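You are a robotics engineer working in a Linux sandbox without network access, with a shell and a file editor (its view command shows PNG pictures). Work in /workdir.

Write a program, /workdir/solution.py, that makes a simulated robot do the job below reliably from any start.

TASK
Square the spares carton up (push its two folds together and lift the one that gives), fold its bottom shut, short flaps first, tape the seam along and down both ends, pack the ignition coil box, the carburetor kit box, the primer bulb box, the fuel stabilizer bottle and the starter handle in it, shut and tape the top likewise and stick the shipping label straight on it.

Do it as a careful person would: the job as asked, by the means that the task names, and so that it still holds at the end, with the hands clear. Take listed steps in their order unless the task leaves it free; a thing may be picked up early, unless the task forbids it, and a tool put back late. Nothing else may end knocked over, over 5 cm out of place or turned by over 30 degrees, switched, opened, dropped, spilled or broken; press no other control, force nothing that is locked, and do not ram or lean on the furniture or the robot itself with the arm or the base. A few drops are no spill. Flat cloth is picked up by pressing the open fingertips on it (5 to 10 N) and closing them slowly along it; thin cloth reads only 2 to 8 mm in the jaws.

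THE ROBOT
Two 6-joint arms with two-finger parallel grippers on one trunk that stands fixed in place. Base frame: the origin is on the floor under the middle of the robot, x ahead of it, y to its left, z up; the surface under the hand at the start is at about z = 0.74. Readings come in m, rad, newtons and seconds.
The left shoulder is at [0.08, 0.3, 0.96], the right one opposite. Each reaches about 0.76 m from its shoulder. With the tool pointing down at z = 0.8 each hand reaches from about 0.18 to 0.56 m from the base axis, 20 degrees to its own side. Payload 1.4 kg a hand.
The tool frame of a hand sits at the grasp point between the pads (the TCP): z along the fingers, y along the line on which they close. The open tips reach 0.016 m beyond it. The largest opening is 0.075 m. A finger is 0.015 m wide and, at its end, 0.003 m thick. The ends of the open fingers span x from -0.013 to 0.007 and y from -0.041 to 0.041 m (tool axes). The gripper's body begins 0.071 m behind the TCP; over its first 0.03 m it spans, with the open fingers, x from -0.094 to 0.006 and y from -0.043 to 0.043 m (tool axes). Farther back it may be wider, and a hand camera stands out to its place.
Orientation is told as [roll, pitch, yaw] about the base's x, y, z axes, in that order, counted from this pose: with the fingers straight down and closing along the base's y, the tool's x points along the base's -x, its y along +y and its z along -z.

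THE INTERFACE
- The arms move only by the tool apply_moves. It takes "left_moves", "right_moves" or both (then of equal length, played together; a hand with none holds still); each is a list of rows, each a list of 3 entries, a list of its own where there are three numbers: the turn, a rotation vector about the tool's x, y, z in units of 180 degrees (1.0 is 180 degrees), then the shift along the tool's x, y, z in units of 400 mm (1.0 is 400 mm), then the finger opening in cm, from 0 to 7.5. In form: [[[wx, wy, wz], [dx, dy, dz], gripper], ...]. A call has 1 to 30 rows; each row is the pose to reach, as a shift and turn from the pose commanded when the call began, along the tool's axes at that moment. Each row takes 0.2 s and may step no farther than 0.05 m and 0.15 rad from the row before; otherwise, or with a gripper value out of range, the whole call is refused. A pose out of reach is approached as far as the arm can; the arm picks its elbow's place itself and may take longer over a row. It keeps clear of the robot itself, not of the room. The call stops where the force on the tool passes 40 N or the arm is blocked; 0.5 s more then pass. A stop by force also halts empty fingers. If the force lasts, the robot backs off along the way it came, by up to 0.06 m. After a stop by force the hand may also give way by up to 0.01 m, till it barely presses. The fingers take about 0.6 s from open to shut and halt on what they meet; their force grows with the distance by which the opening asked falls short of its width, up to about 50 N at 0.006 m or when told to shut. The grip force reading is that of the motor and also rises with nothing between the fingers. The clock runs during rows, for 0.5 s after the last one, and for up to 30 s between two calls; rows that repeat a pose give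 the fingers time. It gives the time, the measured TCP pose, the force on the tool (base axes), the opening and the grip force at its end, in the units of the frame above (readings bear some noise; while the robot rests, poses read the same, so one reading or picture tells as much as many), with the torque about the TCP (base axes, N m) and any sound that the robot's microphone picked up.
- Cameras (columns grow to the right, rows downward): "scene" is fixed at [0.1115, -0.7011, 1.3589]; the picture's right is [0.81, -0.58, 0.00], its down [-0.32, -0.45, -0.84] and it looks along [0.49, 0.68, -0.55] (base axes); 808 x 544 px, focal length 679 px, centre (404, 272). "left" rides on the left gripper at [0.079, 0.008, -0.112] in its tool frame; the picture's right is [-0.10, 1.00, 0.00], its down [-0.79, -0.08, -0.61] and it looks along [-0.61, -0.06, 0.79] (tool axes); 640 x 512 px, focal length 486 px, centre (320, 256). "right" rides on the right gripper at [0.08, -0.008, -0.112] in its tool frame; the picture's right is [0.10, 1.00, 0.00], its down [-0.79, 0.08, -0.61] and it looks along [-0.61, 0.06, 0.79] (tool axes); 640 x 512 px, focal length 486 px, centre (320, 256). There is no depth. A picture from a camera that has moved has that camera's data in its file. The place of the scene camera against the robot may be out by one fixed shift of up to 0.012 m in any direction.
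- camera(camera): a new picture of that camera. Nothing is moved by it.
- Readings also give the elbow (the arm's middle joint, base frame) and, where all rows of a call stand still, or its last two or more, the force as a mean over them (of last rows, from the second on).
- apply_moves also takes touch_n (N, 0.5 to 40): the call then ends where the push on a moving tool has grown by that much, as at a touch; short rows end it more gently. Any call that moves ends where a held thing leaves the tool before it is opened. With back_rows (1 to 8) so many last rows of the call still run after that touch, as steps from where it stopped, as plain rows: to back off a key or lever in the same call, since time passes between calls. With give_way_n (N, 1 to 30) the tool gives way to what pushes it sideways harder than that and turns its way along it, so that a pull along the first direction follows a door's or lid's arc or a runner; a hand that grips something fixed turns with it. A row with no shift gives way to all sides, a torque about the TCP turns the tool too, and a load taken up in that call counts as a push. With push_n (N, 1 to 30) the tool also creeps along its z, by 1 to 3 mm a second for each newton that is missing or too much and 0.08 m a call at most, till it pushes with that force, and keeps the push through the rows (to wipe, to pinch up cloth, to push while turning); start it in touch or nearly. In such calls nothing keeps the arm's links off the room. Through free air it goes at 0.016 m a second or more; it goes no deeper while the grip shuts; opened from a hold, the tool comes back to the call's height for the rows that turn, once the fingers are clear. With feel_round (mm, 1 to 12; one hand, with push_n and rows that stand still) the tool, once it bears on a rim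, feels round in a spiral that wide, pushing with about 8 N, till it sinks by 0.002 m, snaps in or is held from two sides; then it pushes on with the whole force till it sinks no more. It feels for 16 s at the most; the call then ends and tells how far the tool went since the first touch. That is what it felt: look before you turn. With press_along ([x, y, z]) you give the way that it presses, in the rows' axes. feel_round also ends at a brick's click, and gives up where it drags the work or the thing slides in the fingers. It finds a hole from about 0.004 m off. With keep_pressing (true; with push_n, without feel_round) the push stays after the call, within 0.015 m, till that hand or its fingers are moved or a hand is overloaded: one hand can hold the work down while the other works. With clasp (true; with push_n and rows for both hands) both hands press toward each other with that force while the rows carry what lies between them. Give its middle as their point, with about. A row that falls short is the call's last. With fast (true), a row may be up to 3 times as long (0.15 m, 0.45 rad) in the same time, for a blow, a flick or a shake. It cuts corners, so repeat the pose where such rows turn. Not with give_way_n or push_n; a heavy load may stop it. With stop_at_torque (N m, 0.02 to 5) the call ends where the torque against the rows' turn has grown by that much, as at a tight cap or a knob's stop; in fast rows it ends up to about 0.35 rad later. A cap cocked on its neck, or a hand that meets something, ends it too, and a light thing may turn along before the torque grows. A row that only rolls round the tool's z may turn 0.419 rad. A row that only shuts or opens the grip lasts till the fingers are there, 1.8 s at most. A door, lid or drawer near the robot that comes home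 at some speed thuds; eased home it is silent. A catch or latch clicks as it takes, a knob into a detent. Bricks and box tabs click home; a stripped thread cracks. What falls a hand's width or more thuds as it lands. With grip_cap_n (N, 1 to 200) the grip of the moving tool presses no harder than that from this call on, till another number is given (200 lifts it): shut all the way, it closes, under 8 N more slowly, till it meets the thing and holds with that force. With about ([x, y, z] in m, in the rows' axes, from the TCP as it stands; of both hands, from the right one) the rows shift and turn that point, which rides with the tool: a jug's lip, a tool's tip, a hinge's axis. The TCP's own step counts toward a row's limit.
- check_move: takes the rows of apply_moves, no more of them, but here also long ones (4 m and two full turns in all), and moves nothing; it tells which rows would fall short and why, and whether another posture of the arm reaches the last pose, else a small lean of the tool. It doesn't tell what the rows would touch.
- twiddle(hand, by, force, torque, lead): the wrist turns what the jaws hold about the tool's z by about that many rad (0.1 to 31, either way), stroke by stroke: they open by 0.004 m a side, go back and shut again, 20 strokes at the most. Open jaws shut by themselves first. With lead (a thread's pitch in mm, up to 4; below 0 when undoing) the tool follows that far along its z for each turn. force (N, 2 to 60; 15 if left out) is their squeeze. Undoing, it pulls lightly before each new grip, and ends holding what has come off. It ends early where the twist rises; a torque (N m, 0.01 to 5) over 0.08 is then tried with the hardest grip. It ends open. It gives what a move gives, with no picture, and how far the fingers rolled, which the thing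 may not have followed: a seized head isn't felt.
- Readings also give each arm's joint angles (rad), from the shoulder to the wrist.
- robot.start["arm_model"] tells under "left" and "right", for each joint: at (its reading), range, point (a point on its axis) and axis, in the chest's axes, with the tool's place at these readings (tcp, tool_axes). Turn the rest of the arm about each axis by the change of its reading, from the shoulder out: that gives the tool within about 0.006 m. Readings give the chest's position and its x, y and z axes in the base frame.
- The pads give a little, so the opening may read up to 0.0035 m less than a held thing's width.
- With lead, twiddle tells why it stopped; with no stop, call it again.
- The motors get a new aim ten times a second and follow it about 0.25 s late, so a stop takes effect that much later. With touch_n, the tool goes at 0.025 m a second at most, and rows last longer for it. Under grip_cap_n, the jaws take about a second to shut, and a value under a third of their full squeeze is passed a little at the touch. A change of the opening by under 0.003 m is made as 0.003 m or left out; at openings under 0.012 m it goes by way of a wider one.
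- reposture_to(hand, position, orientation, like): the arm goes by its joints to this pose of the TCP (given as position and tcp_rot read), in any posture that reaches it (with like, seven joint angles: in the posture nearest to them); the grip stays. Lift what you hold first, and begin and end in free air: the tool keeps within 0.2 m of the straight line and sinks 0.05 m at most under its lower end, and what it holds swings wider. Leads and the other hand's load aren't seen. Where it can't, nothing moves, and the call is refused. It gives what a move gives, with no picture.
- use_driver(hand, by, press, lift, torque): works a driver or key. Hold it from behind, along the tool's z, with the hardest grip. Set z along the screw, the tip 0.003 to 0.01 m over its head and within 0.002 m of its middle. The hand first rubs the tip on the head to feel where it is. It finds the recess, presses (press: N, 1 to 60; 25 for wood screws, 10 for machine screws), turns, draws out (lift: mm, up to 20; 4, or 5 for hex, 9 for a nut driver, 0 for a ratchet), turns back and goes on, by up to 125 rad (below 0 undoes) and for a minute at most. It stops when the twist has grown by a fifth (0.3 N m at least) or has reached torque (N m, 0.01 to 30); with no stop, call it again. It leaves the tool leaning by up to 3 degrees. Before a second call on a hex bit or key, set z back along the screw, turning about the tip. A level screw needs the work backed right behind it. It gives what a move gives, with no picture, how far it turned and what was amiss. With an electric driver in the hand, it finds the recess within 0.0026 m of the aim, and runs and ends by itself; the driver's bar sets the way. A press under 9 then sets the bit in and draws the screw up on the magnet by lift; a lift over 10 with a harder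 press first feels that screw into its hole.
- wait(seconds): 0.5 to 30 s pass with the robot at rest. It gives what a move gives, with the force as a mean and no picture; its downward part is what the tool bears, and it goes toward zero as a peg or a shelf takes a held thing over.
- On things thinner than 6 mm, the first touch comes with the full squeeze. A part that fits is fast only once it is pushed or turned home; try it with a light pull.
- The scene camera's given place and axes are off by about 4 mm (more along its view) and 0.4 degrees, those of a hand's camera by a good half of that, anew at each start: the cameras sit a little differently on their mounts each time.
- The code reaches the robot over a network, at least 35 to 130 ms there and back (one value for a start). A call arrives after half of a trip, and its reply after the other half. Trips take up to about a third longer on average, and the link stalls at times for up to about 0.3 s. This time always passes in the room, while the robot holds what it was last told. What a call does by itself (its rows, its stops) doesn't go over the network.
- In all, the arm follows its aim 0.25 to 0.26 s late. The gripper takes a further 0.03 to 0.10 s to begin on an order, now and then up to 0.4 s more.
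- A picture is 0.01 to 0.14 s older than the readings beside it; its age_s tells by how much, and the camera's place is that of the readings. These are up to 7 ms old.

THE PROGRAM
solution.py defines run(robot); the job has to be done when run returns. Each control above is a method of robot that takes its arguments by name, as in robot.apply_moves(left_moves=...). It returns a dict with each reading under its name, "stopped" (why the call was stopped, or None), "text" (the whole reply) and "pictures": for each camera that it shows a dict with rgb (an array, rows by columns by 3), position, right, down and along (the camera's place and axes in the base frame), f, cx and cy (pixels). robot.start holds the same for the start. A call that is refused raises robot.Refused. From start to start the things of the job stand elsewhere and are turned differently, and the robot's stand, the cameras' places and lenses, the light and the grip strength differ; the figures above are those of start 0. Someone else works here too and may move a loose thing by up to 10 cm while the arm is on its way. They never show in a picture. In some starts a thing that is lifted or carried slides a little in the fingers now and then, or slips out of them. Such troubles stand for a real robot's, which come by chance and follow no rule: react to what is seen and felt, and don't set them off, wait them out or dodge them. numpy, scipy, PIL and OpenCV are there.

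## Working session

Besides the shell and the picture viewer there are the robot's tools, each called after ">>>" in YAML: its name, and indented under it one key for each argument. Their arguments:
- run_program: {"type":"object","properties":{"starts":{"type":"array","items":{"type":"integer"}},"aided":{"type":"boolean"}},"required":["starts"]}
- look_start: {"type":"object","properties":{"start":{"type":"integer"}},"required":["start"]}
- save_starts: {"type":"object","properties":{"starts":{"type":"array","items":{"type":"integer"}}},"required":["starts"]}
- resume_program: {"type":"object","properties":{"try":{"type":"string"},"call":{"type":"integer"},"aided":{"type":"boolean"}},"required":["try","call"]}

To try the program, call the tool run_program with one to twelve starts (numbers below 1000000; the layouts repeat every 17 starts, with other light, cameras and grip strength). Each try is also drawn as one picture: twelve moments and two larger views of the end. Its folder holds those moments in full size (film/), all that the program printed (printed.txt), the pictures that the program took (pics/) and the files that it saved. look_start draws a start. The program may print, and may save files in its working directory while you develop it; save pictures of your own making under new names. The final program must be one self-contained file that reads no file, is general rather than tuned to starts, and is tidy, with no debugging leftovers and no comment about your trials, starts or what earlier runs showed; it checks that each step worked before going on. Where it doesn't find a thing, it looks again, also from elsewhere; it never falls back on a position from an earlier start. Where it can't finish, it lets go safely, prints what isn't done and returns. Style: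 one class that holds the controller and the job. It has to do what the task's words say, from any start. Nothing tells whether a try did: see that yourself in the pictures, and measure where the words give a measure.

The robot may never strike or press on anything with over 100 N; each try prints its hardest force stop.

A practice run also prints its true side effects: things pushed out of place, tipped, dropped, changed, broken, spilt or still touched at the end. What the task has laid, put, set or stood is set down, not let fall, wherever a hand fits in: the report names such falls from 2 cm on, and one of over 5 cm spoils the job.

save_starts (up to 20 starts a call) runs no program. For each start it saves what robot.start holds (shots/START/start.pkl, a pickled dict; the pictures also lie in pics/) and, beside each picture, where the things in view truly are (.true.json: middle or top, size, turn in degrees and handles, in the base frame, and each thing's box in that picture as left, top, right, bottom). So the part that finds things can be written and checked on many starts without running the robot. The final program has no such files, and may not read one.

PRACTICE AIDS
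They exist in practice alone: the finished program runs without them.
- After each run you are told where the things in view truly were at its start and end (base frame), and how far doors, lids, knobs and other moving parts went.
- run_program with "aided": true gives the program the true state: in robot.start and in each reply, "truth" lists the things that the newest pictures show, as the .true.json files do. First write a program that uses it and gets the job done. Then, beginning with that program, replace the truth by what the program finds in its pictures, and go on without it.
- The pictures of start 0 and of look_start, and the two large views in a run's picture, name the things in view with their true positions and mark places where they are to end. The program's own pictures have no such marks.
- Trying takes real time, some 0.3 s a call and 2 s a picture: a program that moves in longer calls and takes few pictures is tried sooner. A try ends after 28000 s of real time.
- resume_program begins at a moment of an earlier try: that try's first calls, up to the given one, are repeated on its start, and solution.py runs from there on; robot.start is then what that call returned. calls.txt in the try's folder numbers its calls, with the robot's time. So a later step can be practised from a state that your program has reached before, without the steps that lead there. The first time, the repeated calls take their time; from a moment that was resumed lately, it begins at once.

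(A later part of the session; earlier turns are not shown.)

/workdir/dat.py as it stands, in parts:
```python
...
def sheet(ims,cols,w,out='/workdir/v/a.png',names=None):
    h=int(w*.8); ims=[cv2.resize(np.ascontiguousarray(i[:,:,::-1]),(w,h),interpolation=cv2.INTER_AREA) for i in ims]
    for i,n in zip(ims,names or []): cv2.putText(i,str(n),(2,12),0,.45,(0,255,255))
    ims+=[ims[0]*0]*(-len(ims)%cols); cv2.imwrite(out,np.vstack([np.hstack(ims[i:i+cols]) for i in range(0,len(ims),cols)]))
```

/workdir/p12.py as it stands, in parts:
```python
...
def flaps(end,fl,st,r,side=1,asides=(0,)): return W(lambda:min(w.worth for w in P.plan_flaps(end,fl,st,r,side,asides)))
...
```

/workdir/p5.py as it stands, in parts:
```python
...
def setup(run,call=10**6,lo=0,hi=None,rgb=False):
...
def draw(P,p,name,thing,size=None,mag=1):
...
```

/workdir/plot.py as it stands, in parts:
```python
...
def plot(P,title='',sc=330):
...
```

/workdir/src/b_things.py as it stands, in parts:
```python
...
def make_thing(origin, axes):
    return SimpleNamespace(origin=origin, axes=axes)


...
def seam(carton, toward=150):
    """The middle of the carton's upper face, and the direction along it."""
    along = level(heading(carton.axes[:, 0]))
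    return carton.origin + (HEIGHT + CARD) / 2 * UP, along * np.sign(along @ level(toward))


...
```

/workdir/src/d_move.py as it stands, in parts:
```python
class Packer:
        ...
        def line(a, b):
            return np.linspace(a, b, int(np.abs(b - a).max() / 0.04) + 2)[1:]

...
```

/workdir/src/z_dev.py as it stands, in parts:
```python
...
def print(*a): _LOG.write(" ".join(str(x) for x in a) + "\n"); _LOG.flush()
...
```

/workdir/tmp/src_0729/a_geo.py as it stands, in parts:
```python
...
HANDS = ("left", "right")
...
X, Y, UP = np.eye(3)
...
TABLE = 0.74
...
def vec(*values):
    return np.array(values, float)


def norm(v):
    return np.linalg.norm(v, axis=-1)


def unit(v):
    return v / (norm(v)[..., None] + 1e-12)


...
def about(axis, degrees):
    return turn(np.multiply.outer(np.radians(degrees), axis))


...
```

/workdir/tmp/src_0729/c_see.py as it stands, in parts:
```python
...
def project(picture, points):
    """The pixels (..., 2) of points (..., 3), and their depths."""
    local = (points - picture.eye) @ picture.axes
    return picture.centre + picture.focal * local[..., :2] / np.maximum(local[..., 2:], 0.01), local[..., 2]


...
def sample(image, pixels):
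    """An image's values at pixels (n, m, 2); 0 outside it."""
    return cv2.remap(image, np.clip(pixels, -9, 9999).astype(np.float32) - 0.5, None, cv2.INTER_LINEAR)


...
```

View /workdir/v/a.png

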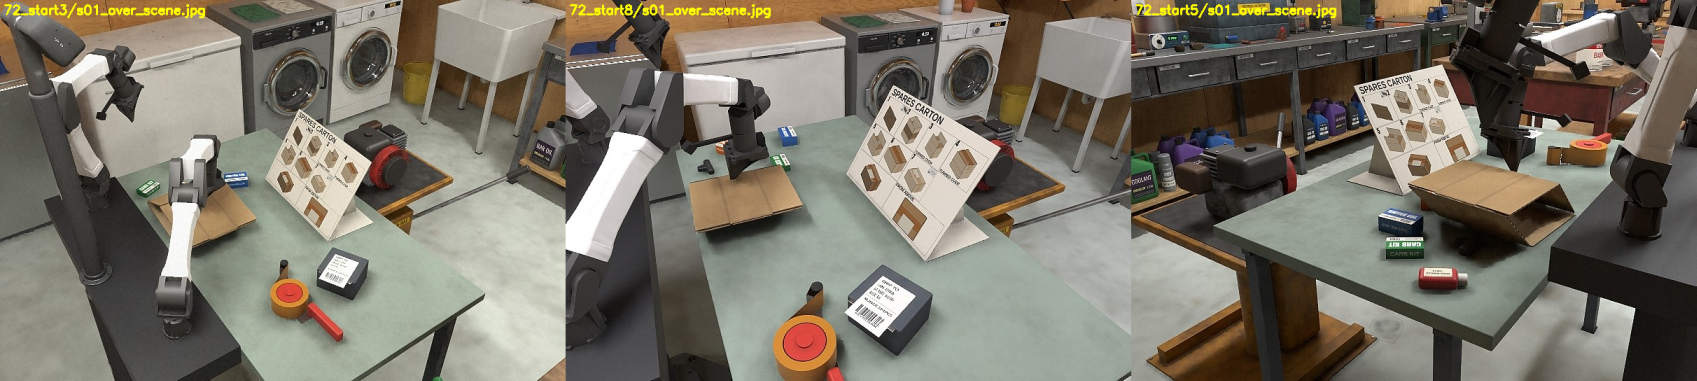

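```bash
cd /workdir; awk '/MARK squaring/{f=1} f' runs/072_start9/log.txt | grep -vE "sweep|pt \[|TEXT" | sed 's/  */ /g' | cut -c1-170 | awk '/MARK packing the carb/{g++} {print}' | head -120 | grep -vE "^ #" | head -110
```

```text
MARK squaring the carton up call 161 t 313.0 cpu 36
 carry [0.39 0. ] -90 [1. 0. 0.] 1.13 (array([-1., -0., -0.]), {'right': ((84), (52), (180), (0)), 'left': ((252), (58), (0), (0))})
 find carton #174 -5 6 -0 mm -0.2 deg sk 88/88 0.96 254 | -18 117 -0 mm 5.3 deg sk 89/88 0.10 264
 carry [0.39 0. ] -90 [ 0. -0. -1.] 0.84 (array([-1., -0., -0.]), {'right': ((156), (58), (180), (0)), 'left': ((204), (58), (0), (0))})
 find carton #187 -17 7 5 mm -0.4 deg sk 83/83 0.81 311 | -56 4 -40 mm -5.0 deg sk 87/83 0.28 250
 plans [[0.86, 0.84]]
== bent #199 at [ 0.393 -0.007 0.864] x -85.0 z [-0. -0. -1.] skew 87 bot [-1 99 -1 99] top [? 0 ? 1]
 find carton #206 -5 9 -1 mm -0.1 deg sk 88/87 0.80 349
 find tape gu #206 -14 8 mm 0.4 deg 0.57 68 | -14 9 mm 0.3 deg 0.56 68
 plans [[0.74, 0.55]]
== bent #218 at [ 0.395 -0.007 0.864] x -84.9 z [-0. -0. -1.] skew 87 bot [-1 147 ? 150] top [1 0 ? 1]
 find carton #225 -3 8 -1 mm -0.0 deg sk 88/87 0.84 345
MARK folding the bottom's short flaps call 225 t 408.6 cpu 43
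 carry [ 0.42 -0.02] -30 [ 0. 0. -1.] 1.13 (array([-1., -0., -0.]), {'left': ((156), (52), (0), (0)), 'right': ((240), (58), (180), (0))})
 find carton #238 -4 8 -1 mm -0.5 deg sk 90/89 0.84 328 | -45 3 -1 mm -48.8 deg sk 73/89 0.26 314
 plans [[0.83, 0.9]]
== bent #254 at [ 0.422 -0.028 0.864] x -28.0 z [ 0. 0. -1.] skew 89 bot [90 90 89 91] top [3 ? ? ?]
 find carton #261 -3 10 -1 mm 0.3 deg sk 88/88 0.82 266
 find tape gu #261 -8 9 mm 0.0 deg 0.56 82 | -9 10 mm -0.1 deg 0.56 82
MARK folding the bottom's long flaps call 261 t 461.6 cpu 47
 approach tape gu -8 9 mm 0.0 deg -> -6 4 mm -0.6 deg 0.81 116
 grip tape gu 0.0218 51.0
 held tape gu #274 [-0.0016 -0.0017 -1.8751] 0.63 38
== held #280 at [ 0.423 -0.027 0.864] x -28.1 z [-0. 0. -1.] skew 88 bot [90 90 90 91] top [? ? ? 1]
 held tape gu #282 [0.0001 0.0011 0.391 ] 0.25 36
== touch #287 at [ 0.423 -0.028 0.864] x -28.2 z [-0. 0. -1.] skew 88 bot [90 90 90 91] top [? ? ? 1]
== half #295 at [ 0.423 -0.028 0.864] x -28.2 z [-0. -0. -1.] skew 88 bot [90 90 90 91] top [? ? ? 1]
 held tape gu #313 [-0.0073 -0.0017 -3.0169] 0.62 42
 find carton #331 -5 8 -1 mm -0.3 deg sk 88/88 0.90 300 | -5 8 -1 mm -0.1 deg sk 88/88 0.87 290
MARK taping the bottom call 331 t 576.2 cpu 49
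 carry [0.39 0. ] -90 [ 0. 0. -1.] 1.13 (array([-1., -0., -0.]), {'left': ((192), (52), (0), (0)), 'right': ((240), (58), (180), (0))})
 find carton #344 -4 8 -1 mm -0.1 deg sk 88/88 0.88 257 | 6 21 -1 mm 71.0 deg sk 95/88 0.27 302
 carry [0.39 0. ] -90 [-1. -0. -0.] 1.13 (array([-1., -0., -0.]), {'left': ((120), (52), (0), (0)), 'right': ((240), (58), (180), (0))})
 find carton #357 -4 6 -0 mm -0.2 deg sk 89/88 0.76 255 | -45 3 45 mm -0.4 deg sk 91/88 0.53 295
 carry [0.39 0. ] -90 [-0. -0. 1.] 0.98 (array([-1., -0., -0.]), {'right': ((336), (58), (180), (0)), 'left': ((30), (52), (0), (0))})
 find carton #371 -5 8 5 mm -0.4 deg sk 88/88 0.90 266 | 39 0 31 mm 0.0 deg sk 97/88 0.62 281
 plans [[0.64, 0.48]]
== bent #385 at [ 0.393 -0.003 0.79 ] x -88.6 z [0. 0. 1.] skew 88 bot [? 90 ? 90] top [0 -76 0 -74]
 find carton #392 -4 5 5 mm -0.4 deg sk 90/88 0.71 316
MARK standing the carton upright call 392 t 682.9 cpu 55
 move plan carbure left 180.0 180.0 -10.0 -0.024 -14.0 0.0 0.4
 approach carbure -5 5 mm -2.8 deg -> -6 5 mm -0.4 deg 1.0 70
 grip carbure 0.0477 11.8
 held carbure #407 [0.0052 0.0017 0.2571] 0.83 29
 held carbure #409 [0.0011 0.0016 3.0365] 0.59 29
== packed #425 at [ 0.394 -0.003 0.79 ] x -89.1 z [ 0. -0. 1.] skew 88 bot [90 89 ? ?] top [0 -42 0 -41]
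 find carton #430 -5 8 5 mm -0.8 deg sk 88/88 0.81 272
MARK packing the carburetor kit box call 430 t 729.1 cpu 57
 drag plan fuel st [-0.1408 -0.0057 0. ] [-0.2817 -0.0115 0. ] 0.85
 drag fuel st left 15 -50 0 0.65
 approach fuel st -9 5 mm 1.1 deg -> -19 6 mm 0.8 deg 0.8 54
 find fuel st #443 -243 159 mm -102.4 deg 0.22 51 | -151 -127 mm -162.5 deg 0.21 34
 find fuel st #447 -147 -102 mm 61.7 deg 0.18 106 | -164 -105 mm 14.8 deg 0.18 113
 find fuel st #451 -6 5 mm 0.9 deg 0.87 180 | -6 5 mm -0.8 deg 0.85 180
 drag plan fuel st [-0.1422 -0.0058 0. ] [-0.2843 -0.0117 0. ] 0.85
 drag fuel st left 15 -50 0 0.65
 approach fuel st -6 5 mm 0.9 deg -> -19 6 mm 0.7 deg 0.79 53
 find fuel st #462 -469 -111 mm 76.4 deg 0.30 25 | -160 -110 mm 16.0 deg 0.20 35
 find fuel st #466 -440 -102 mm 167.2 deg 0.20 88 | -154 -136 mm -11.8 deg 0.17 103
 find fuel st #469 -6 5 mm 0.6 deg 0.86 159 | -6 5 mm -1.1 deg 0.86 159
 drag plan fuel st [-0.1422 -0.0061 0. ] [-0.2844 -0.0122 0. ] 0.85
 drag fuel st left 15 -50 0 0.65
 approach fuel st -6 5 mm 0.6 deg -> -19 3 mm 0.2 deg 0.82 50
 find fuel st #482 -439 -78 mm -22.1 deg 0.20 64 | -167 -98 mm 16.8 deg 0.20 35
 find fuel st #486 -173 -90 mm -149.9 deg 0.15 117 | -439 -36 mm 168.0 deg 0.15 152
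 find fuel st #490 -6 5 mm -0.6 deg 0.87 191 | -6 5 mm 1.0 deg 0.86 191
 drag plan fuel st [-0.1423 -0.0062 0. ] [-0.2846 -0.0123 0. ] 0.85
 drag fuel st left 15 -50 0 0.65
 approach fuel st -6 5 mm -0.6 deg -> -19 6 mm -0.0 deg 0.81 57
 find fuel st #503 -167 -99 mm 15.7 deg 0.20 35 | -147 -105 mm 61.2 deg 0.20 35
 find fuel st #507 -172 -92 mm -144.3 deg 0.19 116 | -149 -138 mm 1.6 deg 0.16 102
 find fuel st #511 -6 5 mm -0.9 deg 0.86 191 | -6 5 mm 0.8 deg 0.85 192
Trouble: the fuel stabilizer bottle can't be put into the carton
 at pack:1890 < attempt:1999 #511
== trouble #512 at [ 0.394 -0.003 0.79 ] x -89.1 z [ 0. -0. 1.] skew 88 bot [90 89 ? ?] top [0 -42 0 -41]
 find carton #519 -6 9 5 mm -0.0 deg sk 89/88 0.79 331
 drag plan fuel st [-0.1423 -0.0061 0. ] [-0.2846 -0.0123 0. ] 0.85
 drag fuel st left 0 -50 0 0.53
 approach fuel st -6 5 mm -0.9 deg -> -19 10 mm 0.5 deg 0.9 50
 STOP 528 ['stopped in row 3 (left hand): the force on the tool passed its limit at 40 N (the readings are from after the stop); the commanded pose is now the measured on
Trouble: stopped in row 3 (left hand): the force on the tool passed its limit at 40 N (the readings are from after the stop); the commanded pose is now the measured one
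 at move:807 < drag:1415 < bring:1441 < pack:1889 < attempt:1999 #528
== trouble #529 unseen
 find carton #536 -6 8 5 mm -0.4 deg sk 89/88 0.84 320
 find fuel st #536 -7 6 mm 0.5 deg 0.94 34
 drag plan fuel st [-0.1424 -0.0064 0. ] [-0.2847 -0.0127 0. ] 0.85
 drag fuel st left 0 -50 0 0.52
 approach fuel st -7 6 mm 0.5 deg -> -25 12 mm 0.8 deg 0.91 47
 find fuel st #542 -10 8 mm 3.5 deg 0.70 50
 find fuel st #553 -162 -109 mm 17.1 deg 0.20 35 | -147 -105 mm 62.5 deg 0.17 35
 find fuel st #557 -154 -134 mm -9.5 deg 0.17 104 | -181 -92 mm -131.9 deg 0.17 115
 find fuel st #562 -7 6 mm 1.1 deg 0.83 168 | -7 6 mm -0.6 deg 0.83 169
 drag plan fuel st [-0.1425 -0.0063 0. ] [-0.2849 -0.0126 0. ] 0.86
 drag fuel st left 15 -50 0 0.48
 approach fuel st -7 6 mm 1.1 deg -> -19 6 mm 0.4 deg 0.76 63
 find fuel st #574 -168 -103 mm -143.2 deg 0.18 62 | -445 -91 mm 178.2 deg 0.17 108
 find fuel st #578 -154 -122 mm -2.2 deg 0.18 106 | -435 65 mm -19.0 deg 0.15 60
 find fuel st #581 -7 6 mm 0.7 deg 0.93 182 | -6 6 mm -1.0 deg 0.93 182
 drag plan fuel st [-0.1424 -0.0062 0. ] [-0.2849 -0.0125 0. ] 0.86
 drag fuel st left 0 -50 0 0.59
 approach fuel st -7 6 mm 0.7 deg -> -16 10 mm -0.3 deg 0.84 55
 find fuel st #594 -226 157 mm -101.0 deg 0.22 68 | -142 -90 mm 170.0 deg 0.19 63
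 find fuel st #598 -148 -103 mm 62.0 deg 0.16 148 | -159 -139 mm -30.4 deg 0.12 153
 find fuel st #601 -7 6 mm 1.0 deg 0.89 111 | -7 6 mm -0.5 deg 0.87 111
```

```bash
cd /workdir; grep -A3 "drag fuel" runs/072_start9/log.txt | grep "pt \[" | head -3 | sed 's/  */ /g'; cat > p19.py <<'E'
from plot import *
P,pics=setup('072_start9',440,lo=431,hi=444,rgb=True)
print(P.T['fuel stabilizer bottle'])
ims=[]
for p in pics:
    if p.source=='left':
        t=P.T['fuel stabilizer bottle']; th=make_thing(vec(*t['centre'][:2],TABLE)+vec(-.006,.005,0),about(UP,t['yaw']))
        im=draw(P,p,'fuel stabilizer bottle',th); ims.append(p.rgb if im is None else im); print(p.n,p.eye,p.axes[:,2])
ims.append(plot(P,9,450))
sheet(ims,3,560)
for h in HANDS: print(P.arm[h].error)
E
python3 p19.py; awk '/MARK packing the ign/{f=1} f' runs/072_start13/log.txt | grep -vE "sweep|pt \[|TEXT" | sed 's/  */ /g' | cut -c1-170 | head -24
```

```text
 #439 t=748.0 l pt [0.381 0.501 0.747] e [-20. -10.8 -22.2] deg [-3. 4.6 1.2] F [1.8, 1.1, -1.0] w 0.0 0.1
 #458 t=784.1 l pt [0.379 0.5 0.747] e [-19.3 -11.5 -21.9] deg [-2.9 4.5 0.5] F [1.0, -0.2, -0.2] w 0.0 0.0
 #478 t=820.2 l pt [0.379 0.497 0.747] e [-20.1 -12.1 -22.2] deg [-3. 5.3 0.8] F [1.5, 0.3, -0.3] w 0.0 0.0
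{'name': 'fuel stabilizer bottle', 'centre': [0.702, 0.518, 0.753], 'size': [0.088, 0.044, 0.026], 'yaw': 102.0, 'tilt': 0, 'foot_top_z': [0.74, 0.766]}
433 [0.5401 0.4907 0.8482] [ 0.9764  0.2113 -0.0439]
442 [0.1471 0.5801 0.8947] [ 0.8903 -0.2974 -0.3449]
[ 0.0022 -0.013  -0.0038 -0.0349  0.0113 -0.0399 -0.0075  0.0029  0.0014 -0.     -0.0002 -0.0056  0.0075  0.0013  0.0032]
[ 0.0019 -0.0213  0.0064  0.0282  0.0099  0.0009  0.007   0.0084 -0.0024  0.0022  0.0009 -0.0061 -0.0008  0.0026  0.0014]
MARK packing the ignition coil box call 677 t 1118.8 cpu 81
 drag plan primer [-0.0896 -0.0209 0. ] [-0.1793 -0.0417 0. ] 0.55
 drag primer left 0 -30 0 1.0
 approach primer -8 -1 mm 1.0 deg -> -13 1 mm -0.2 deg 1.0 33
 find primer #690 -241 50 mm 63.7 deg 0.12 52 | -249 59 mm -89.5 deg 0.11 45
 find primer #693 -283 46 mm -14.0 deg 0.18 82 | -246 59 mm -88.5 deg 0.18 61
 find primer #696 2 -5 mm 14.6 deg 0.56 61 | -245 55 mm 75.8 deg 0.16 92
 move plan primer left 0.0 0.0 -40.0 0.008 0.0 0.0 0.65
 move plan primer left 0.0 180.0 -40.0 0.008 0.0 0.0 0.65
 approach primer 2 -5 mm 14.6 deg -> -1 -3 mm 8.0 deg 0.65 40
Trouble: the left hand can't reach where it has to go
 at move:804 < take:1263 < transfer:1323 < bring:1437 < pack:1889 #699
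== trouble #700 at [0.397 0. 0.79 ] x -89.5 z [-0. -0. 1.] skew 90 bot [? ? ? ?] top [0 -40 ? -43]
 find carton #707 -6 -1 5 mm -0.9 deg sk 90/90 0.72 307
 move plan primer left 180.0 0.0 40.0 0.0 0.0 0.0 0.65
 drag plan primer [-0.0855 -0.0204 0. ] [-0.1709 -0.0409 0. ] 0.53
 drag primer left 15 -30 0 0.99
 approach primer -1 -3 mm 8.0 deg -> -7 -4 mm -0.8 deg 1.0 31
 find primer #720 -35 -9 mm 1.8 deg 0.97 38 | -35 -9 mm 1.5 deg 0.97 38
 move plan primer left 180.0 0.0 30.0 0.004 0.0 0.0 1.13
 move plan primer left 0.0 180.0 -40.0 -0.004 0.0 0.0 1.1
 approach primer -35 -9 mm 1.8 deg -> -32 -5 mm -2.2 deg 1.0 33
 grip primer 0.0393 14.4
Trouble: the left hand can't reach where it has to go
```

View /workdir/v/a.png

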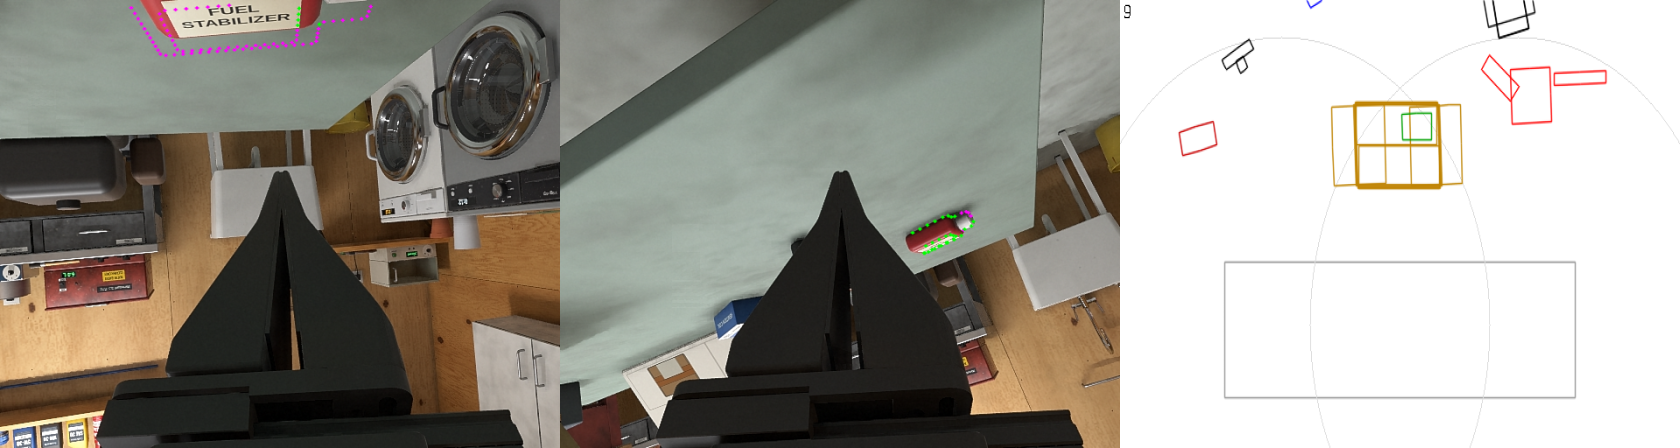

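```bash
cd /workdir; awk '/MARK packing the ign/{f=1} f' runs/072_start13/log.txt | grep -vE "sweep|TEXT" | sed 's/  */ /g' | cut -c1-170 | sed -n '4,5p;19,20p;24,36p'; sed -n '1260,1276p' runs/072_start13/solution.py; grep -E "Trouble|  at " runs/072_start0/log.txt | cut -c1-140 | head -12; tail -2 runs/072_start0/log.txt | cut -c1-200
```

```text
 approach primer -8 -1 mm 1.0 deg -> -13 1 mm -0.2 deg 1.0 33
 #686 t=1137.0 l pt [0.432 0.271 0.753] e [-31.6 -1.6 -21.3] deg [-0.1 7.2 -0.1] F [1.4, 0.5, -0.2] w 0.0 25.2
 approach primer -1 -3 mm 8.0 deg -> -7 -4 mm -0.8 deg 1.0 31
 #716 t=1185.2 l pt [0.436 0.268 0.753] e [-26.6 -2.2 -20.9] deg [-0.1 6.9 -0.5] F [0.0, 0.6, 0.2] w 0.0 45.2
 approach primer -35 -9 mm 1.8 deg -> -32 -5 mm -2.2 deg 1.0 33
 grip primer 0.0393 14.4
Trouble: the left hand can't reach where it has to go
 at move:804 < nudge:823 < take:1275 < transfer:1323 < bring:1437 #731
== trouble #732 at [0.397 0. 0.79 ] x -89.5 z [-0. -0. 1.] skew 90 bot [90 ? ? 90] top [0 -40 ? -43]
Trouble: the left hand found no free way
 at travel:967 < put:1281 < let_go:1989 < attempt:1996 #734
== trouble #735 at [0.397 0. 0.79 ] x -89.5 z [-0. -0. 1.] skew 90 bot [90 ? ? 90] top [0 -40 ? -43]
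Trouble: the left hand found no free way
 at travel:967 < put:1281 < let_go:1989 < attempt:1996 #737
== trouble #738 at [0.397 0. 0.79 ] x -89.6 z [0. 0. 1.] skew 90 bot [90 ? ? 90] top [0 ? 0 -43]
Trouble: the left hand found no free way
 at travel:967 < put:1281 < let_go:1989 < attempt:1996 #740
        ware = WARES[name]
        self.approach(h, name, (grasp[0] + 0.065 * UP, grasp[1]), min(7.5, 100 * ware.width + 2.5))
        p, R = gripping(self.things[name], grasp)
        self.move({h: [(p + 0.024 * UP, R)]}, speed=0.08)
        self.settle(h, within=0.002)
        self.move({h: [(p,)]}, speed=0.04, hold=1)
        self.settle(h, within=0.002)
        self.nudge(h, grip=0, hold=5, grip_cap_n=ware.squeeze)
        print("   grip", name[:7], self.reading[h + "_width"], self.reading[h + "_grasp_force"])  #D
        if not -0.006 < self.reading[h + "_width"] - ware.width < 0.004:
            self.nudge(h, grip=min(7.5, 100 * self.reading[h + "_width"] + 2.5), hold=3)
            raise RuntimeError(f"the {name} wasn't gripped as it should be")
        self.hand[h].home = self.things.pop(name)
        self.hold(h, name, grasp)
        self.nudge(h, 0.01 * UP, speed=0.03)
        self.nudge(h, 0.05 * UP, speed=0.08)
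        self.see_held(h)  #D
Trouble: the work place couldn't be cleared
    at arrange:1465 < square_up:1551 < attempt:1999 #292
Trouble: the right hand can't reach where it has to go
    at move:804 < square:1537 < square_up:1552 < attempt:1999 #353
Trouble: the right hand can't reach where it has to go
    at move:804 < square:1537 < square_up:1552 < attempt:1999 #378
Trouble: the right hand can't reach where it has to go
    at move:804 < square:1537 < square_up:1552 < attempt:1999 #404
Trouble: the right hand can't reach where it has to go
    at move:804 < lift:1511 < <genexpr>:1531 < square:1531 < square_up:1552 #427
Not done: squaring the carton up, folding the bottom's short flaps, folding the bottom's long flaps, taping the bottom, standing the carton upright, packing the carburetor kit box, packing the fuel st
== end #433 at [0.338 0.262 0.798] x -88.2 z [ 1.    0.03 -0.  ] skew 46 bot [0 ? 0 0] top [0 ? 0 1]
```

```bash
cd /workdir; awk '/MARK squaring/{f=1} f' runs/072_start5/log.txt | grep -vE "sweep|find carton|carry" | sed 's/  */ /g;s/the commanded.*//' | cut -c1-150 | grep -vE "^ #.* r pt.* w 0.0 |l pt \[0.27" | head -150
```

```text
MARK squaring the carton up call 228 t 383.4 cpu 43
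 find leaflet #241 10 4 mm 5.6 deg 0.34 139 | 11 4 mm 5.6 deg 0.34 139
 plans [[0.9, 0.82]]
== bent #253 at [0.397 0.002 0.864] x -88.2 z [-0. 0. -1.] skew 88 bot [0 94 0 92] top [? 0 ? 1]
 #253 t=423.3 l pt [0.382 0.049 0.908] e [-1.7 -1.9 -1.2] deg [-0.1 0.2 0.2] F [0.1, -1.1, 3.6] w 0.0 0.1
 plans [[0.68, 0.64]]
== bent #272 at [0.398 0.002 0.864] x -88.3 z [ 0. -0. -1.] skew 88 bot [0 150 ? 146] top [? 0 ? 1]
 #272 t=444.8 l pt [0.358 0.076 0.866] e [-4.1 0.2 -1.3] deg [0.3 0.6 0.2] F [-0.6, -4.3, -0.1] w 0.0 0.0
MARK folding the bottom's short flaps call 279 t 462.8 cpu 50
 plans [[0.83, 0.91]]
== bent #306 at [ 0.431 -0.018 0.864] x -29.0 z [-0. -0. -1.] skew 89 bot [90 91 90 90] top [2 ? ? ?]
 #306 t=508.2 l pt [ 0.431 -0.001 0.914] e [-0.4 -1. 0.2] deg [ 0. -0.5 0.4] F [0.8, -1.2, 7.2] w 0.0 0.2
MARK folding the bottom's long flaps call 313 t 520.0 cpu 53
 approach tape gu -12 -2 mm 2.0 deg -> -12 -3 mm 0.6 deg 0.83 117
 grip tape gu 0.0219 58.2
 held tape gu #322 [-0.0011 -0.0008 -2.3291] 0.64 36
== held #328 at [ 0.432 -0.015 0.864] x -29.2 z [-0. -0. -1.] skew 89 bot [90 91 90 91] top [? ? 1 1]
 #328 t=542.7 l pt [0.353 0.014 0.918] e [-8. -0.9 2.8] deg [-0.1 1.2 -0. ] F [-1.8, 1.2, 20.1] w 0.0393 2.0
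 #328 t=542.7 r pt [ 0.408 -0.273 0.83 ] e [ 0.5 -0.3 -0.8] deg [ 0.6 0.6 -0.7] F [0.2, 0.0, -4.8] w 0.0219 58.0
 held tape gu #331 [-0.0021 0.0004 -3.5578] 0.23 35
 TEXT 334 ['heard: rip']
== touch #335 at [ 0.432 -0.016 0.864] x -29.1 z [-0. 0. -1.] skew 89 bot [90 91 90 91] top [? ? 1 1]
 #335 t=554.4 l pt [0.354 0.014 0.918] e [-6.5 -0.6 3.2] deg [-0.5 0.7 0.2] F [-5.6, 4.0, 19.3] w 0.0393 1.7
 #335 t=554.4 r pt [ 0.524 -0.081 0.865] e [-1.3 -3.4 -7.2] deg [-0.1 1.6 -0.2] F [6.4, -3.5, -3.8] w 0.0219 57.7
 #335 run -0.169 n -0.0 side 3.6 Fn 5.4 drag 1.1 w 0.0219
 TEXT 336 ['heard: rip']
 #336 run -0.146 n 0.1 side 1.1 Fn 5.3 drag 2.3 w 0.0219
 #337 run -0.137 n -0.1 side 0.9 Fn 5.0 drag 2.4 w 0.0219
 #338 run -0.125 n -3.3 side -1.9 Fn 1.9 drag 2.4 w 0.0219
 #339 run -0.089 n -3.8 side 0.7 Fn -0.4 drag 1.2 w 0.0219
 TEXT 340 ['heard: rip']
 #340 run -0.055 n -1.8 side -1.2 Fn 3.9 drag 0.5 w 0.0219
 TEXT 341 ['heard: rip']
 #341 run -0.025 n 1.2 side -2.6 Fn 5.2 drag 0.8 w 0.0219
== half #342 at [ 0.432 -0.016 0.864] x -29.1 z [-0. 0. -1.] skew 89 bot [90 91 90 91] top [? ? 1 1]
 #342 t=563.9 l pt [0.354 0.014 0.918] e [-7. -1.2 2.8] deg [-0.5 0.9 0.1] F [-2.8, 2.2, 18.4] w 0.0393 0.8
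 #342 t=563.9 r pt [ 0.444 -0.029 0.925] e [0.9 1.3 1.2] deg [ 0.3 0.2 -0.2] F [1.8, 0.7, 3.3] w 0.0219 57.9
 #345 run -0.024 n -0.0 side -2.1 Fn 4.9 drag 0.8 w 0.0219
 TEXT 346 ['heard: rip']
 #346 run 0.008 n 1.3 side -1.7 Fn 5.4 drag 0.7 w 0.0219
 TEXT 347 ['heard: rip, rip']
 #347 run 0.039 n 1.1 side -4.0 Fn 4.3 drag 1.3 w 0.0219
 TEXT 348 ['heard: rip, rip']
 #348 run 0.071 n 0.3 side 0.2 Fn 5.0 drag 0.8 w 0.0219
 TEXT 349 ['heard: rip']
 #349 run 0.114 n -2.9 side -1.0 Fn 4.8 drag 2.6 w 0.0219
 #350 run 0.149 n -3.4 side 18.6 Fn -0.2 drag -0.4 w 0.0219
 TEXT 351 ['heard: rip']
 #351 run 0.167 n -4.2 side 3.4 Fn 5.3 drag 0.2 w 0.0219
 TEXT 353 ['heard: snap']
 held tape gu #359 [-0.0007 -0.0006 -2.167 ] 0.64 36
 #365 t=611.6 r pt [ 0.409 -0.274 0.771] e [ 1.3 -1.4 0. ] deg [-0.2 0.1 -0.4] F [0.9, -1.7, 2.2] w 0.0219 58.6
MARK taping the bottom call 373 t 620.8 cpu 55
 plans [[0.58, 0.58]]
== bent #426 at [0.395 0.003 0.79 ] x -87.5 z [0. 0. 1.] skew 89 bot [? 90 ? 90] top [0 -78 0 -77]
 #426 t=716.2 l pt [0.394 0.165 0.846] e [-6.1 2.3 -0.7] deg [ 0.4 0.6 -0.2] F [-0.4, -1.5, 3.9] w 0.0002 0.0
MARK standing the carton upright call 433 t 727.5 cpu 62
 move plan carbure left 0.0 0.0 -10.0 0.024 -14.0 0.0 0.4
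 approach carbure -14 -3 mm -0.9 deg -> -14 -2 mm -0.4 deg 0.99 72
 grip carbure 0.0476 9.9
 held carbure #445 [0.004 0.0004 0.6845] 1.0 29
 held carbure #447 [ 0.004 -0.0027 0.6866] 0.62 32
 #459 t=761.7 l pt [ 0.412 -0.015 0.757] e [-3.5 2.8 -4.2] deg [0.4 0.7 0.1] F [-0.1, 0.1, 1.3] w 0.0476 9.8
== packed #464 at [0.397 0.004 0.79 ] x -87.9 z [0. 0. 1.] skew 89 bot [90 90 ? ?] top [0 -44 0 -43]
 #464 t=765.6 l pt [ 0.416 -0.017 0.877] e [ 0.1 1.1 -10.1] deg [ 1. 1.1 -0. ] F [0.5, -0.3, -1.0] w 0.0566 0.0
MARK packing the carburetor kit box call 469 t 771.0 cpu 63
 move plan fuel st left 0.0 0.0 0.0 -0.026 -14.0 0.0 0.8
 approach fuel st -15 -8 mm -0.0 deg -> -12 -3 mm 0.6 deg 0.99 99
 grip fuel st 0.0439 10.3
 held fuel st #482 [ 0.0041 -0.0015 1.2337] 0.88 80
 held fuel st #484 [ 0.0034 -0.0028 0.6727] 0.59 83
 #492 t=803.0 l pt [0.413 0.024 0.758] e [-1.6 1.7 -3.9] deg [0.2 0.5 0.1] F [0.8, 0.3, -0.6] w 0.0439 10.2
== packed #497 at [0.397 0.004 0.79 ] x -87.9 z [0. 0. 1.] skew 89 bot [90 ? ? 90] top [0 -44 0 -43]
 #497 t=806.9 l pt [0.414 0.024 0.88 ] e [ 0.1 1.3 -8.4] deg [ 0.7 0.9 -0. ] F [1.3, -1.4, -1.5] w 0.0529 0.1
MARK packing the fuel stabilizer bottle call 502 t 813.1 cpu 64
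 move plan ignitio left 180.0 180.0 -5.0 0.0 10.0 0.0 0.19
 approach ignitio -14 -7 mm -1.0 deg -> -13 -2 mm 0.7 deg 1.0 55
 grip ignitio 0.0513 14.7
 held ignitio #515 [ 0.0015 -0.0046 3.5415] 0.82 56
 held ignitio #517 [ 0.0004 -0.0051 4.4607] 0.75 57
 #527 t=847.1 l pt [ 0.359 -0.001 0.772] e [ 2.4 -0.9 0.8] deg [-0.2 -0.3 0.3] F [1.3, 0.0, -1.2] w 0.0513 14.2
== packed #532 at [0.397 0.004 0.79 ] x -87.9 z [-0. 0. 1.] skew 89 bot [? ? 90 ?] top [0 -44 0 -43]
 #532 t=851.5 l pt [0.359 0. 0.897] e [ 2.1 -0.2 -0.3] deg [0.2 0.1 0.3] F [-0.4, 1.6, -0.2] w 0.0612 0.1
MARK packing the ignition coil box call 537 t 857.5 cpu 66
 move plan primer left 0.0 0.0 -5.0 0.0 -14.0 0.0 0.72
 approach primer -17 -4 mm 1.3 deg -> -12 -4 mm 1.2 deg 0.98 62
 grip primer 0.0389 13.9
 held primer #547 [ 0.0007 -0.0003 0.2172] 0.74 35
 held primer #549 [ 0.0036 -0.0039 -1.1141] 0.32 34
 #560 t=887.4 l pt [0.415 0.004 0.79 ] e [-2.7 2.2 -3.9] deg [0.3 0.7 0.1] F [0.0, -0.4, 2.5] w 0.0389 13.9
== packed #565 at [0.397 0.004 0.79 ] x -87.9 z [0. 0. 1.] skew 89 bot [90 ? ? ?] top [0 -44 0 -43]
 #565 t=891.2 l pt [0.418 0.004 0.881] e [ 0.1 2.1 -12.4] deg [1. 1.3 0.1] F [0.3, 0.3, 0.1] w 0.049 0.0
MARK packing the primer bulb box call 570 t 896.5 cpu 67
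 move plan starter left 0.0 0.0 -15.0 -0.01 14.0 0.0 1.11
 approach starter -9 -5 mm 0.0 deg -> -13 -3 mm 0.9 deg 0.93 44
 grip starter 0.0278 13.5
 held starter #583 [-0.0011 0.0001 2.2693] 0.85 47
 held starter #585 [ 0.0051 -0.0024 -6.4327] 0.78 45
 #597 t=930.0 l pt [ 0.361 -0.011 0.802] e [ 1.7 -1. 1.6] deg [-0.4 -0.1 -0.1] F [0.4, -0.7, 0.1] w 0.0278 13.6
== packed #602 at [0.397 0.004 0.79 ] x -87.9 z [-0. 0. 1.] skew 89 bot [90 90 90 ?] top [0 -44 0 -43]
 #602 t=934.0 l pt [ 0.36 -0.01 0.887] e [ 0.8 -0. -4.2] deg [ 0.2 0.5 -0.3] F [-0.8, 0.4, -0.7] w 0.0347 0.1
MARK packing the starter handle call 607 t 939.1 cpu 68
 plans [[0.8, 0.79]]
== bent #622 at [0.397 0.004 0.79 ] x -87.9 z [ 0. -0. 1.] skew 89 bot [? ? 90 89] top [0 82 0 83]
 #622 t=956.1 l pt [0.384 0.048 0.842] e [-0.6 -4.9 2.8] deg [-0.9 -0.6 -0.2] F [1.6, -1.7, 3.0] w 0.0 15.9
 plans [[0.7, 0.57]]
== bent #641 at [0.397 0.004 0.79 ] x -87.9 z [-0. -0. 1.] skew 89 bot [? 89 ? 89] top [0 144 0 139]
 #641 t=978.1 l pt [0.358 0.075 0.8 ] e [-3.1 -0.6 0.7] deg [0.2 0.6 0.3] F [0.0, -3.0, 0.6] w 0.0 16.4
MARK folding the top's short flaps call 648 t 995.5 cpu 72
 plans [[0.85, 0.9]]
== bent #690 at [ 0.433 -0.02 0.79 ] x -27.6 z [-0. 0. 1.] skew 89 bot [90 89 ? ?] top [75 89 84 89]
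 #690 t=1055.7 l pt [ 0.431 -0.004 0.854] e [-0.7 -6.1 11.2] deg [-0.9 -0.7 -0.8] F [-0.1, -0.9, 5.6] w 0.0 16.2
MARK folding the top's long flaps call 697 t 1066.7 cpu 77
 approach tape gu -12 -0 mm 0.6 deg -> -12 -3 mm -0.4 deg 0.83 119
 grip tape gu 0.0219 57.5
 held tape gu #707 [-0.0018 -0.0005 -2.8482] 0.62 37
== held #713 at [ 0.433 -0.02 0.79 ] x -27.3 z [-0. 0. 1.] skew 89 bot [90 89 ? ?] top [89 90 90 90]
 #713 t=1089.7 l pt [0.355 0.01 0.844] e [-5.2 -1.8 -1.6] deg [-0.1 0.6 0.1] F [-1.8, 0.9, 18.9] w 0.0398 2.4
 #713 t=1089.7 r pt [ 0.411 -0.277 0.829] e [ 1. -0.5 -1.9] deg [ 0.4 0.7 -0.6] F [0.9, 0.1, -4.4] w 0.0219 57.9
 held tape gu #716 [0.0043 0.0009 2.3357] 0.28 29
 TEXT 718 ['heard: rip']
== touch #719 at [ 0.433 -0.02 0.79 ] x -27.3 z [-0. -0. 1.] skew 89 bot [90 89 ? ?] top [90 90 90 90]
 #719 t=1100.7 l pt [0.356 0.01 0.844] e [-4.6 -1.1 -2. ] deg [0. 0.4 0.2] F [-4.8, 3.7, 16.5] w 0.0398 1.0
 #719 t=1100.7 r pt [ 0.527 -0.078 0.792] e [-0.2 -1.9 -9.9] deg [-0.1 0.6 0.3] F [6.7, -2.9, -4.8] w 0.0219 57.9
 #719 run -0.169 n -0.0 side 1.8 Fn 5.3 drag 1.3 w 0.0219
 TEXT 720 ['heard: rip']
 #720 run -0.148 n 0.2 side -0.1 Fn 5.3 drag 3.0 w 0.0219
 #721 run -0.139 n -0.5 side -0.7 Fn 5.1 drag 2.9 w 0.0219
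 TEXT 722 ['heard: rip']
 #722 run -0.128 n -4.6 side -3.6 Fn 2.1 drag 2.5 w 0.0219
 #723 run -0.096 n -6.4 side -2.0 Fn -1.5 drag 1.4 w 0.0219
 TEXT 724 ['heard: rip, rip']
 #724 run -0.062 n -5.4 side 0.3 Fn 1.3 drag 0.4 w 0.0219
 TEXT 725 ['heard: rip']
 #725 run -0.035 n 0.7 side -3.2 Fn 3.7 drag 0.9 w 0.0219
 #726 run -0.022 n -0.4 side -1.8 Fn 3.2 drag 0.8 w 0.0219
== half #727 at [ 0.433 -0.02 0.79 ] x -27.3 z [-0. -0. 1.] skew 89 bot [90 89 ? ?] top [90 90 90 90]
 #727 t=1111.2 l pt [0.355 0.009 0.844] e [-5.3 -2.1 -1.8] deg [-0.2 0.7 0.1] F [-1.5, 0.8, 16.7] w 0.0396 0.2
 #727 t=1111.2 r pt [ 0.442 -0.029 0.852] e [ 3.3 2.8 -0.4] deg [ 0.3 -0.1 0. ] F [2.1, -0.6, 2.4] w 0.0219 58.0
 #730 run -0.022 n 0.1 side -1.7 Fn 3.5 drag 0.8 w 0.0219
 TEXT 731 ['heard: rip']
 #731 run 0.007 n 0.7 side -1.4 Fn 2.8 drag 1.4 w 0.0219
 TEXT 732 ['heard: rip, rip']
 #732 run 0.037 n 0.5 side -0.4 Fn 2.1 drag 2.0 w 0.0219
 TEXT 733 ['heard: rip']
 #733 run 0.068 n 0.5 side 0.4 Fn 3.6 drag 1.8 w 0.0219
 TEXT 734 ['heard: rip']
 #734 run 0.100 n 1.4 side -0.5 Fn 5.0 drag 1.5 w 0.0219
 #735 run 0.133 n -1.0 side 6.8 Fn -1.8 drag -0.2 w 0.0219
 #736 run 0.151 n -4.3 side 9.1 Fn 1.9 drag -0.2 w 0.0219
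```

```bash
cd /workdir; cat > p19.py <<'E'
from plot import *
ims=[]
for call,lo in ((373,366),(758,750)):
    P,pics=setup('072_start5',call,lo=lo,rgb=True)
    top,along=seam(P.carton); ac=np.cross(UP,along)
    for p in pics:
        im=cv2.resize(p.rgb,None,fx=2,fy=2,interpolation=cv2.INTER_CUBIC)
        for s in (-.024,0,.024):
            pts=[top+s*ac-.1085*along-.041*UP,top+s*ac-.1085*along,top+s*ac+.1085*along,top+s*ac+.1085*along-.041*UP]
            for u in project(p,np.array(pts))[0]: cv2.circle(im,tuple((u*2).astype(int)),2,(0,0,255),-1)
        c=project(p,P.carton.origin+.02*UP)[0]*2; s=int(2*p.focal*.33/norm(p.eye-top))
        ims.append(cv2.getRectSubPix(im,(s,int(s*.8)),tuple(c)))
sheet(ims,3,600)
E
python3 p19.py; awk '/MARK taping the top/{f=1} f' runs/072_start5/log.txt | grep -vE "sweep|find carton|carry" | sed 's/  */ /g;s/the commanded.*//' | cut -c1-150
```

```text
MARK taping the top call 758 t 1168.4 cpu 80
 label plan 80 3 0.79
 label plan 70 3 0.79
 label plan 60 2 0.94
 label plan 50 2 0.94
 approach label f -14 -2 mm 0.9 deg -> -13 -3 mm -0.3 deg 0.85 124
 label grip 0.0002 58.0
 label grip 0.0002 58.0
== label #781 at [0.405 0.008 0.79 ] x 58.0 z [-0. 0. 1.] skew 89 bot [? ? ? ?] top [90 90 90 90]
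 #781 t=1209.0 l pt [0.271 0.449 1.037] e [-1.2 0.4 0.5] deg [0.3 0.3 0.2] F [-0.2, -1.0, -1.1] w 0.0 44.4
 #781 t=1209.0 r pt [ 0.404 -0.298 0.864] e [-1.7 -0.3 -4.6] deg [-0.2 0.6 -0. ] F [1.9, 0.0, -1.9] w 0.0002 58.0
== labelled #804 at [0.405 0.007 0.79 ] x 58.1 z [0. 0. 1.] skew 89 bot [? ? ? ?] top [90 89 90 ?]
 #804 t=1268.2 l pt [ 0.365 -0.029 0.887] e [ 2. 1.3 -6.2] deg [ 0.8 0. -0.1] F [0.2, 0.0, -1.0] w 0.0 44.1
 #804 t=1268.2 r pt [ 0.272 -0.45 1.037] e [-0.9 -1.3 0.5] deg [-0.1 -0. -0.5] F [0.1, 0.2, -0.5] w 0.0101 0.0
MARK labelling the carton call 804 t 1268.2 cpu 82
== end #807 unseen
```

View /workdir/v/a.png

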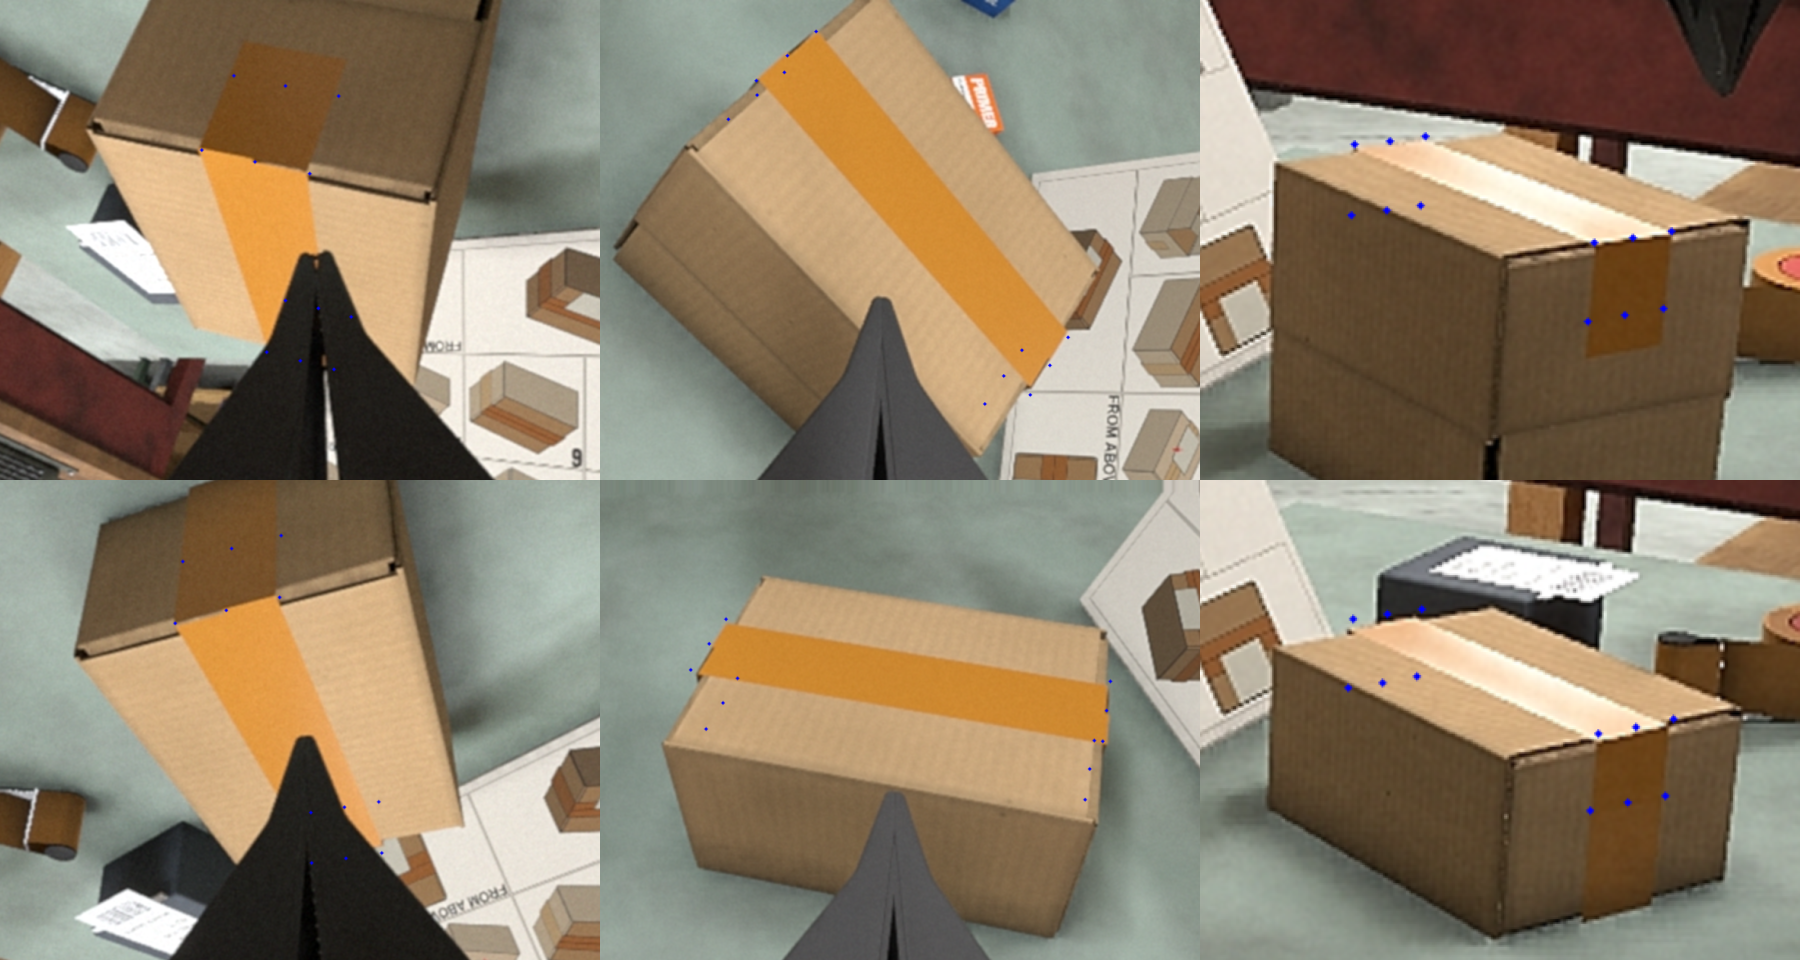

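```bash
cd /workdir; cat > p19.py <<'E'
from plot import *
def wall_view(P,pics,end):
    """rectified end walls, 2 px/mm"""
    top,along=seam(P.carton,90); ac=np.cross(UP,along); out=[]
    for s in (-1,1):
        c=P.carton.origin+s*.1085*along
        p=max(pics,key=lambda p:unit(p.eye-c)@(s*along)/norm(p.eye-c)*p.focal*(abs(project(p,c)[0]-p.centre)<p.centre).all())
        u,v=np.mgrid[.07:-.07:280j,-.09:.09:360j]; im=sample(p.rgb,project(p,c+u[...,None]*UP+v[...,None]*ac)[0])
        for k in range(-50,51,10): cv2.line(im,(170,140-2*k),(190,140-2*k),(0,0,255),1)
        cv2.putText(im,f'{s} {p.source} {p.n}',(3,14),0,.5,(255,255,255)); out.append(im)
    return out
ims=[]
for run,call,lo in (('072_start5',386,380),('072_start9',344,338),('072_start13',None,None),('072_start5',772,765)):
    if call is None:
        L=open(f'runs/{run}/log.txt').read(); t=L[L.index('MARK taping the bottom'):]; call=int(re.findall(r'find carton #(\d+)',t)[0]); lo=call-6
    P,pics=setup(run,call+1,lo=lo,rgb=True); print(P.carton.origin,P.carton.flaps.round())
    ims+=wall_view(P,pics,0)
sheet(ims,4,400)
E
python3 p19.py; grep -nE "snap" runs/072_start*/log.txt; grep -A12 "MARK taping the bottom" runs/072_start5/log.txt | grep "find carton" | cut -c1-60;  grep -A12 "MARK taping the top" runs/072_start5/log.txt | grep "find carton" | cut -c1-60
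```

```text
[0.3891 0.0026 0.863 ] [[92. 90. 88. 90.]
 [ 0.  1.  2.  0.]]
[0.3889 0.0015 0.863 ] [[89. 90. 86. 90.]
 [ 1.  1.  2.  1.]]
[0.3904 0.0009 0.863 ] [[86. 89. 87. 89.]
 [ 1.  1.  1.  0.]]
[0.3909 0.0073 0.7937] [[91. 90. 87. 90.]
 [94. 90. 96. 90.]]
runs/072_start13/log.txt:222:  TEXT 495 ['heard: snap']
runs/072_start5/log.txt:176:  TEXT 353 ['heard: snap']
runs/072_start5/log.txt:362:  TEXT 737 ['heard: rip, snap, rip']
runs/072_start5/log.txt:364:  TEXT 739 ['heard: snap']
runs/072_start9/log.txt:155:  TEXT 307 ['heard: snap']
   find carton #387 -13 -1 -1 mm 0.5 deg sk 89/89 0.89 291 |
   find carton #400 -13 -1 -0 mm 0.0 deg sk 90/89 0.87 266 |
   find carton #413 -14 -3 -11 mm -0.0 deg sk 89/89 0.86 297
   find carton #771 -19 5 4 mm 17.3 deg sk 91/89 0.63 257 | 
```

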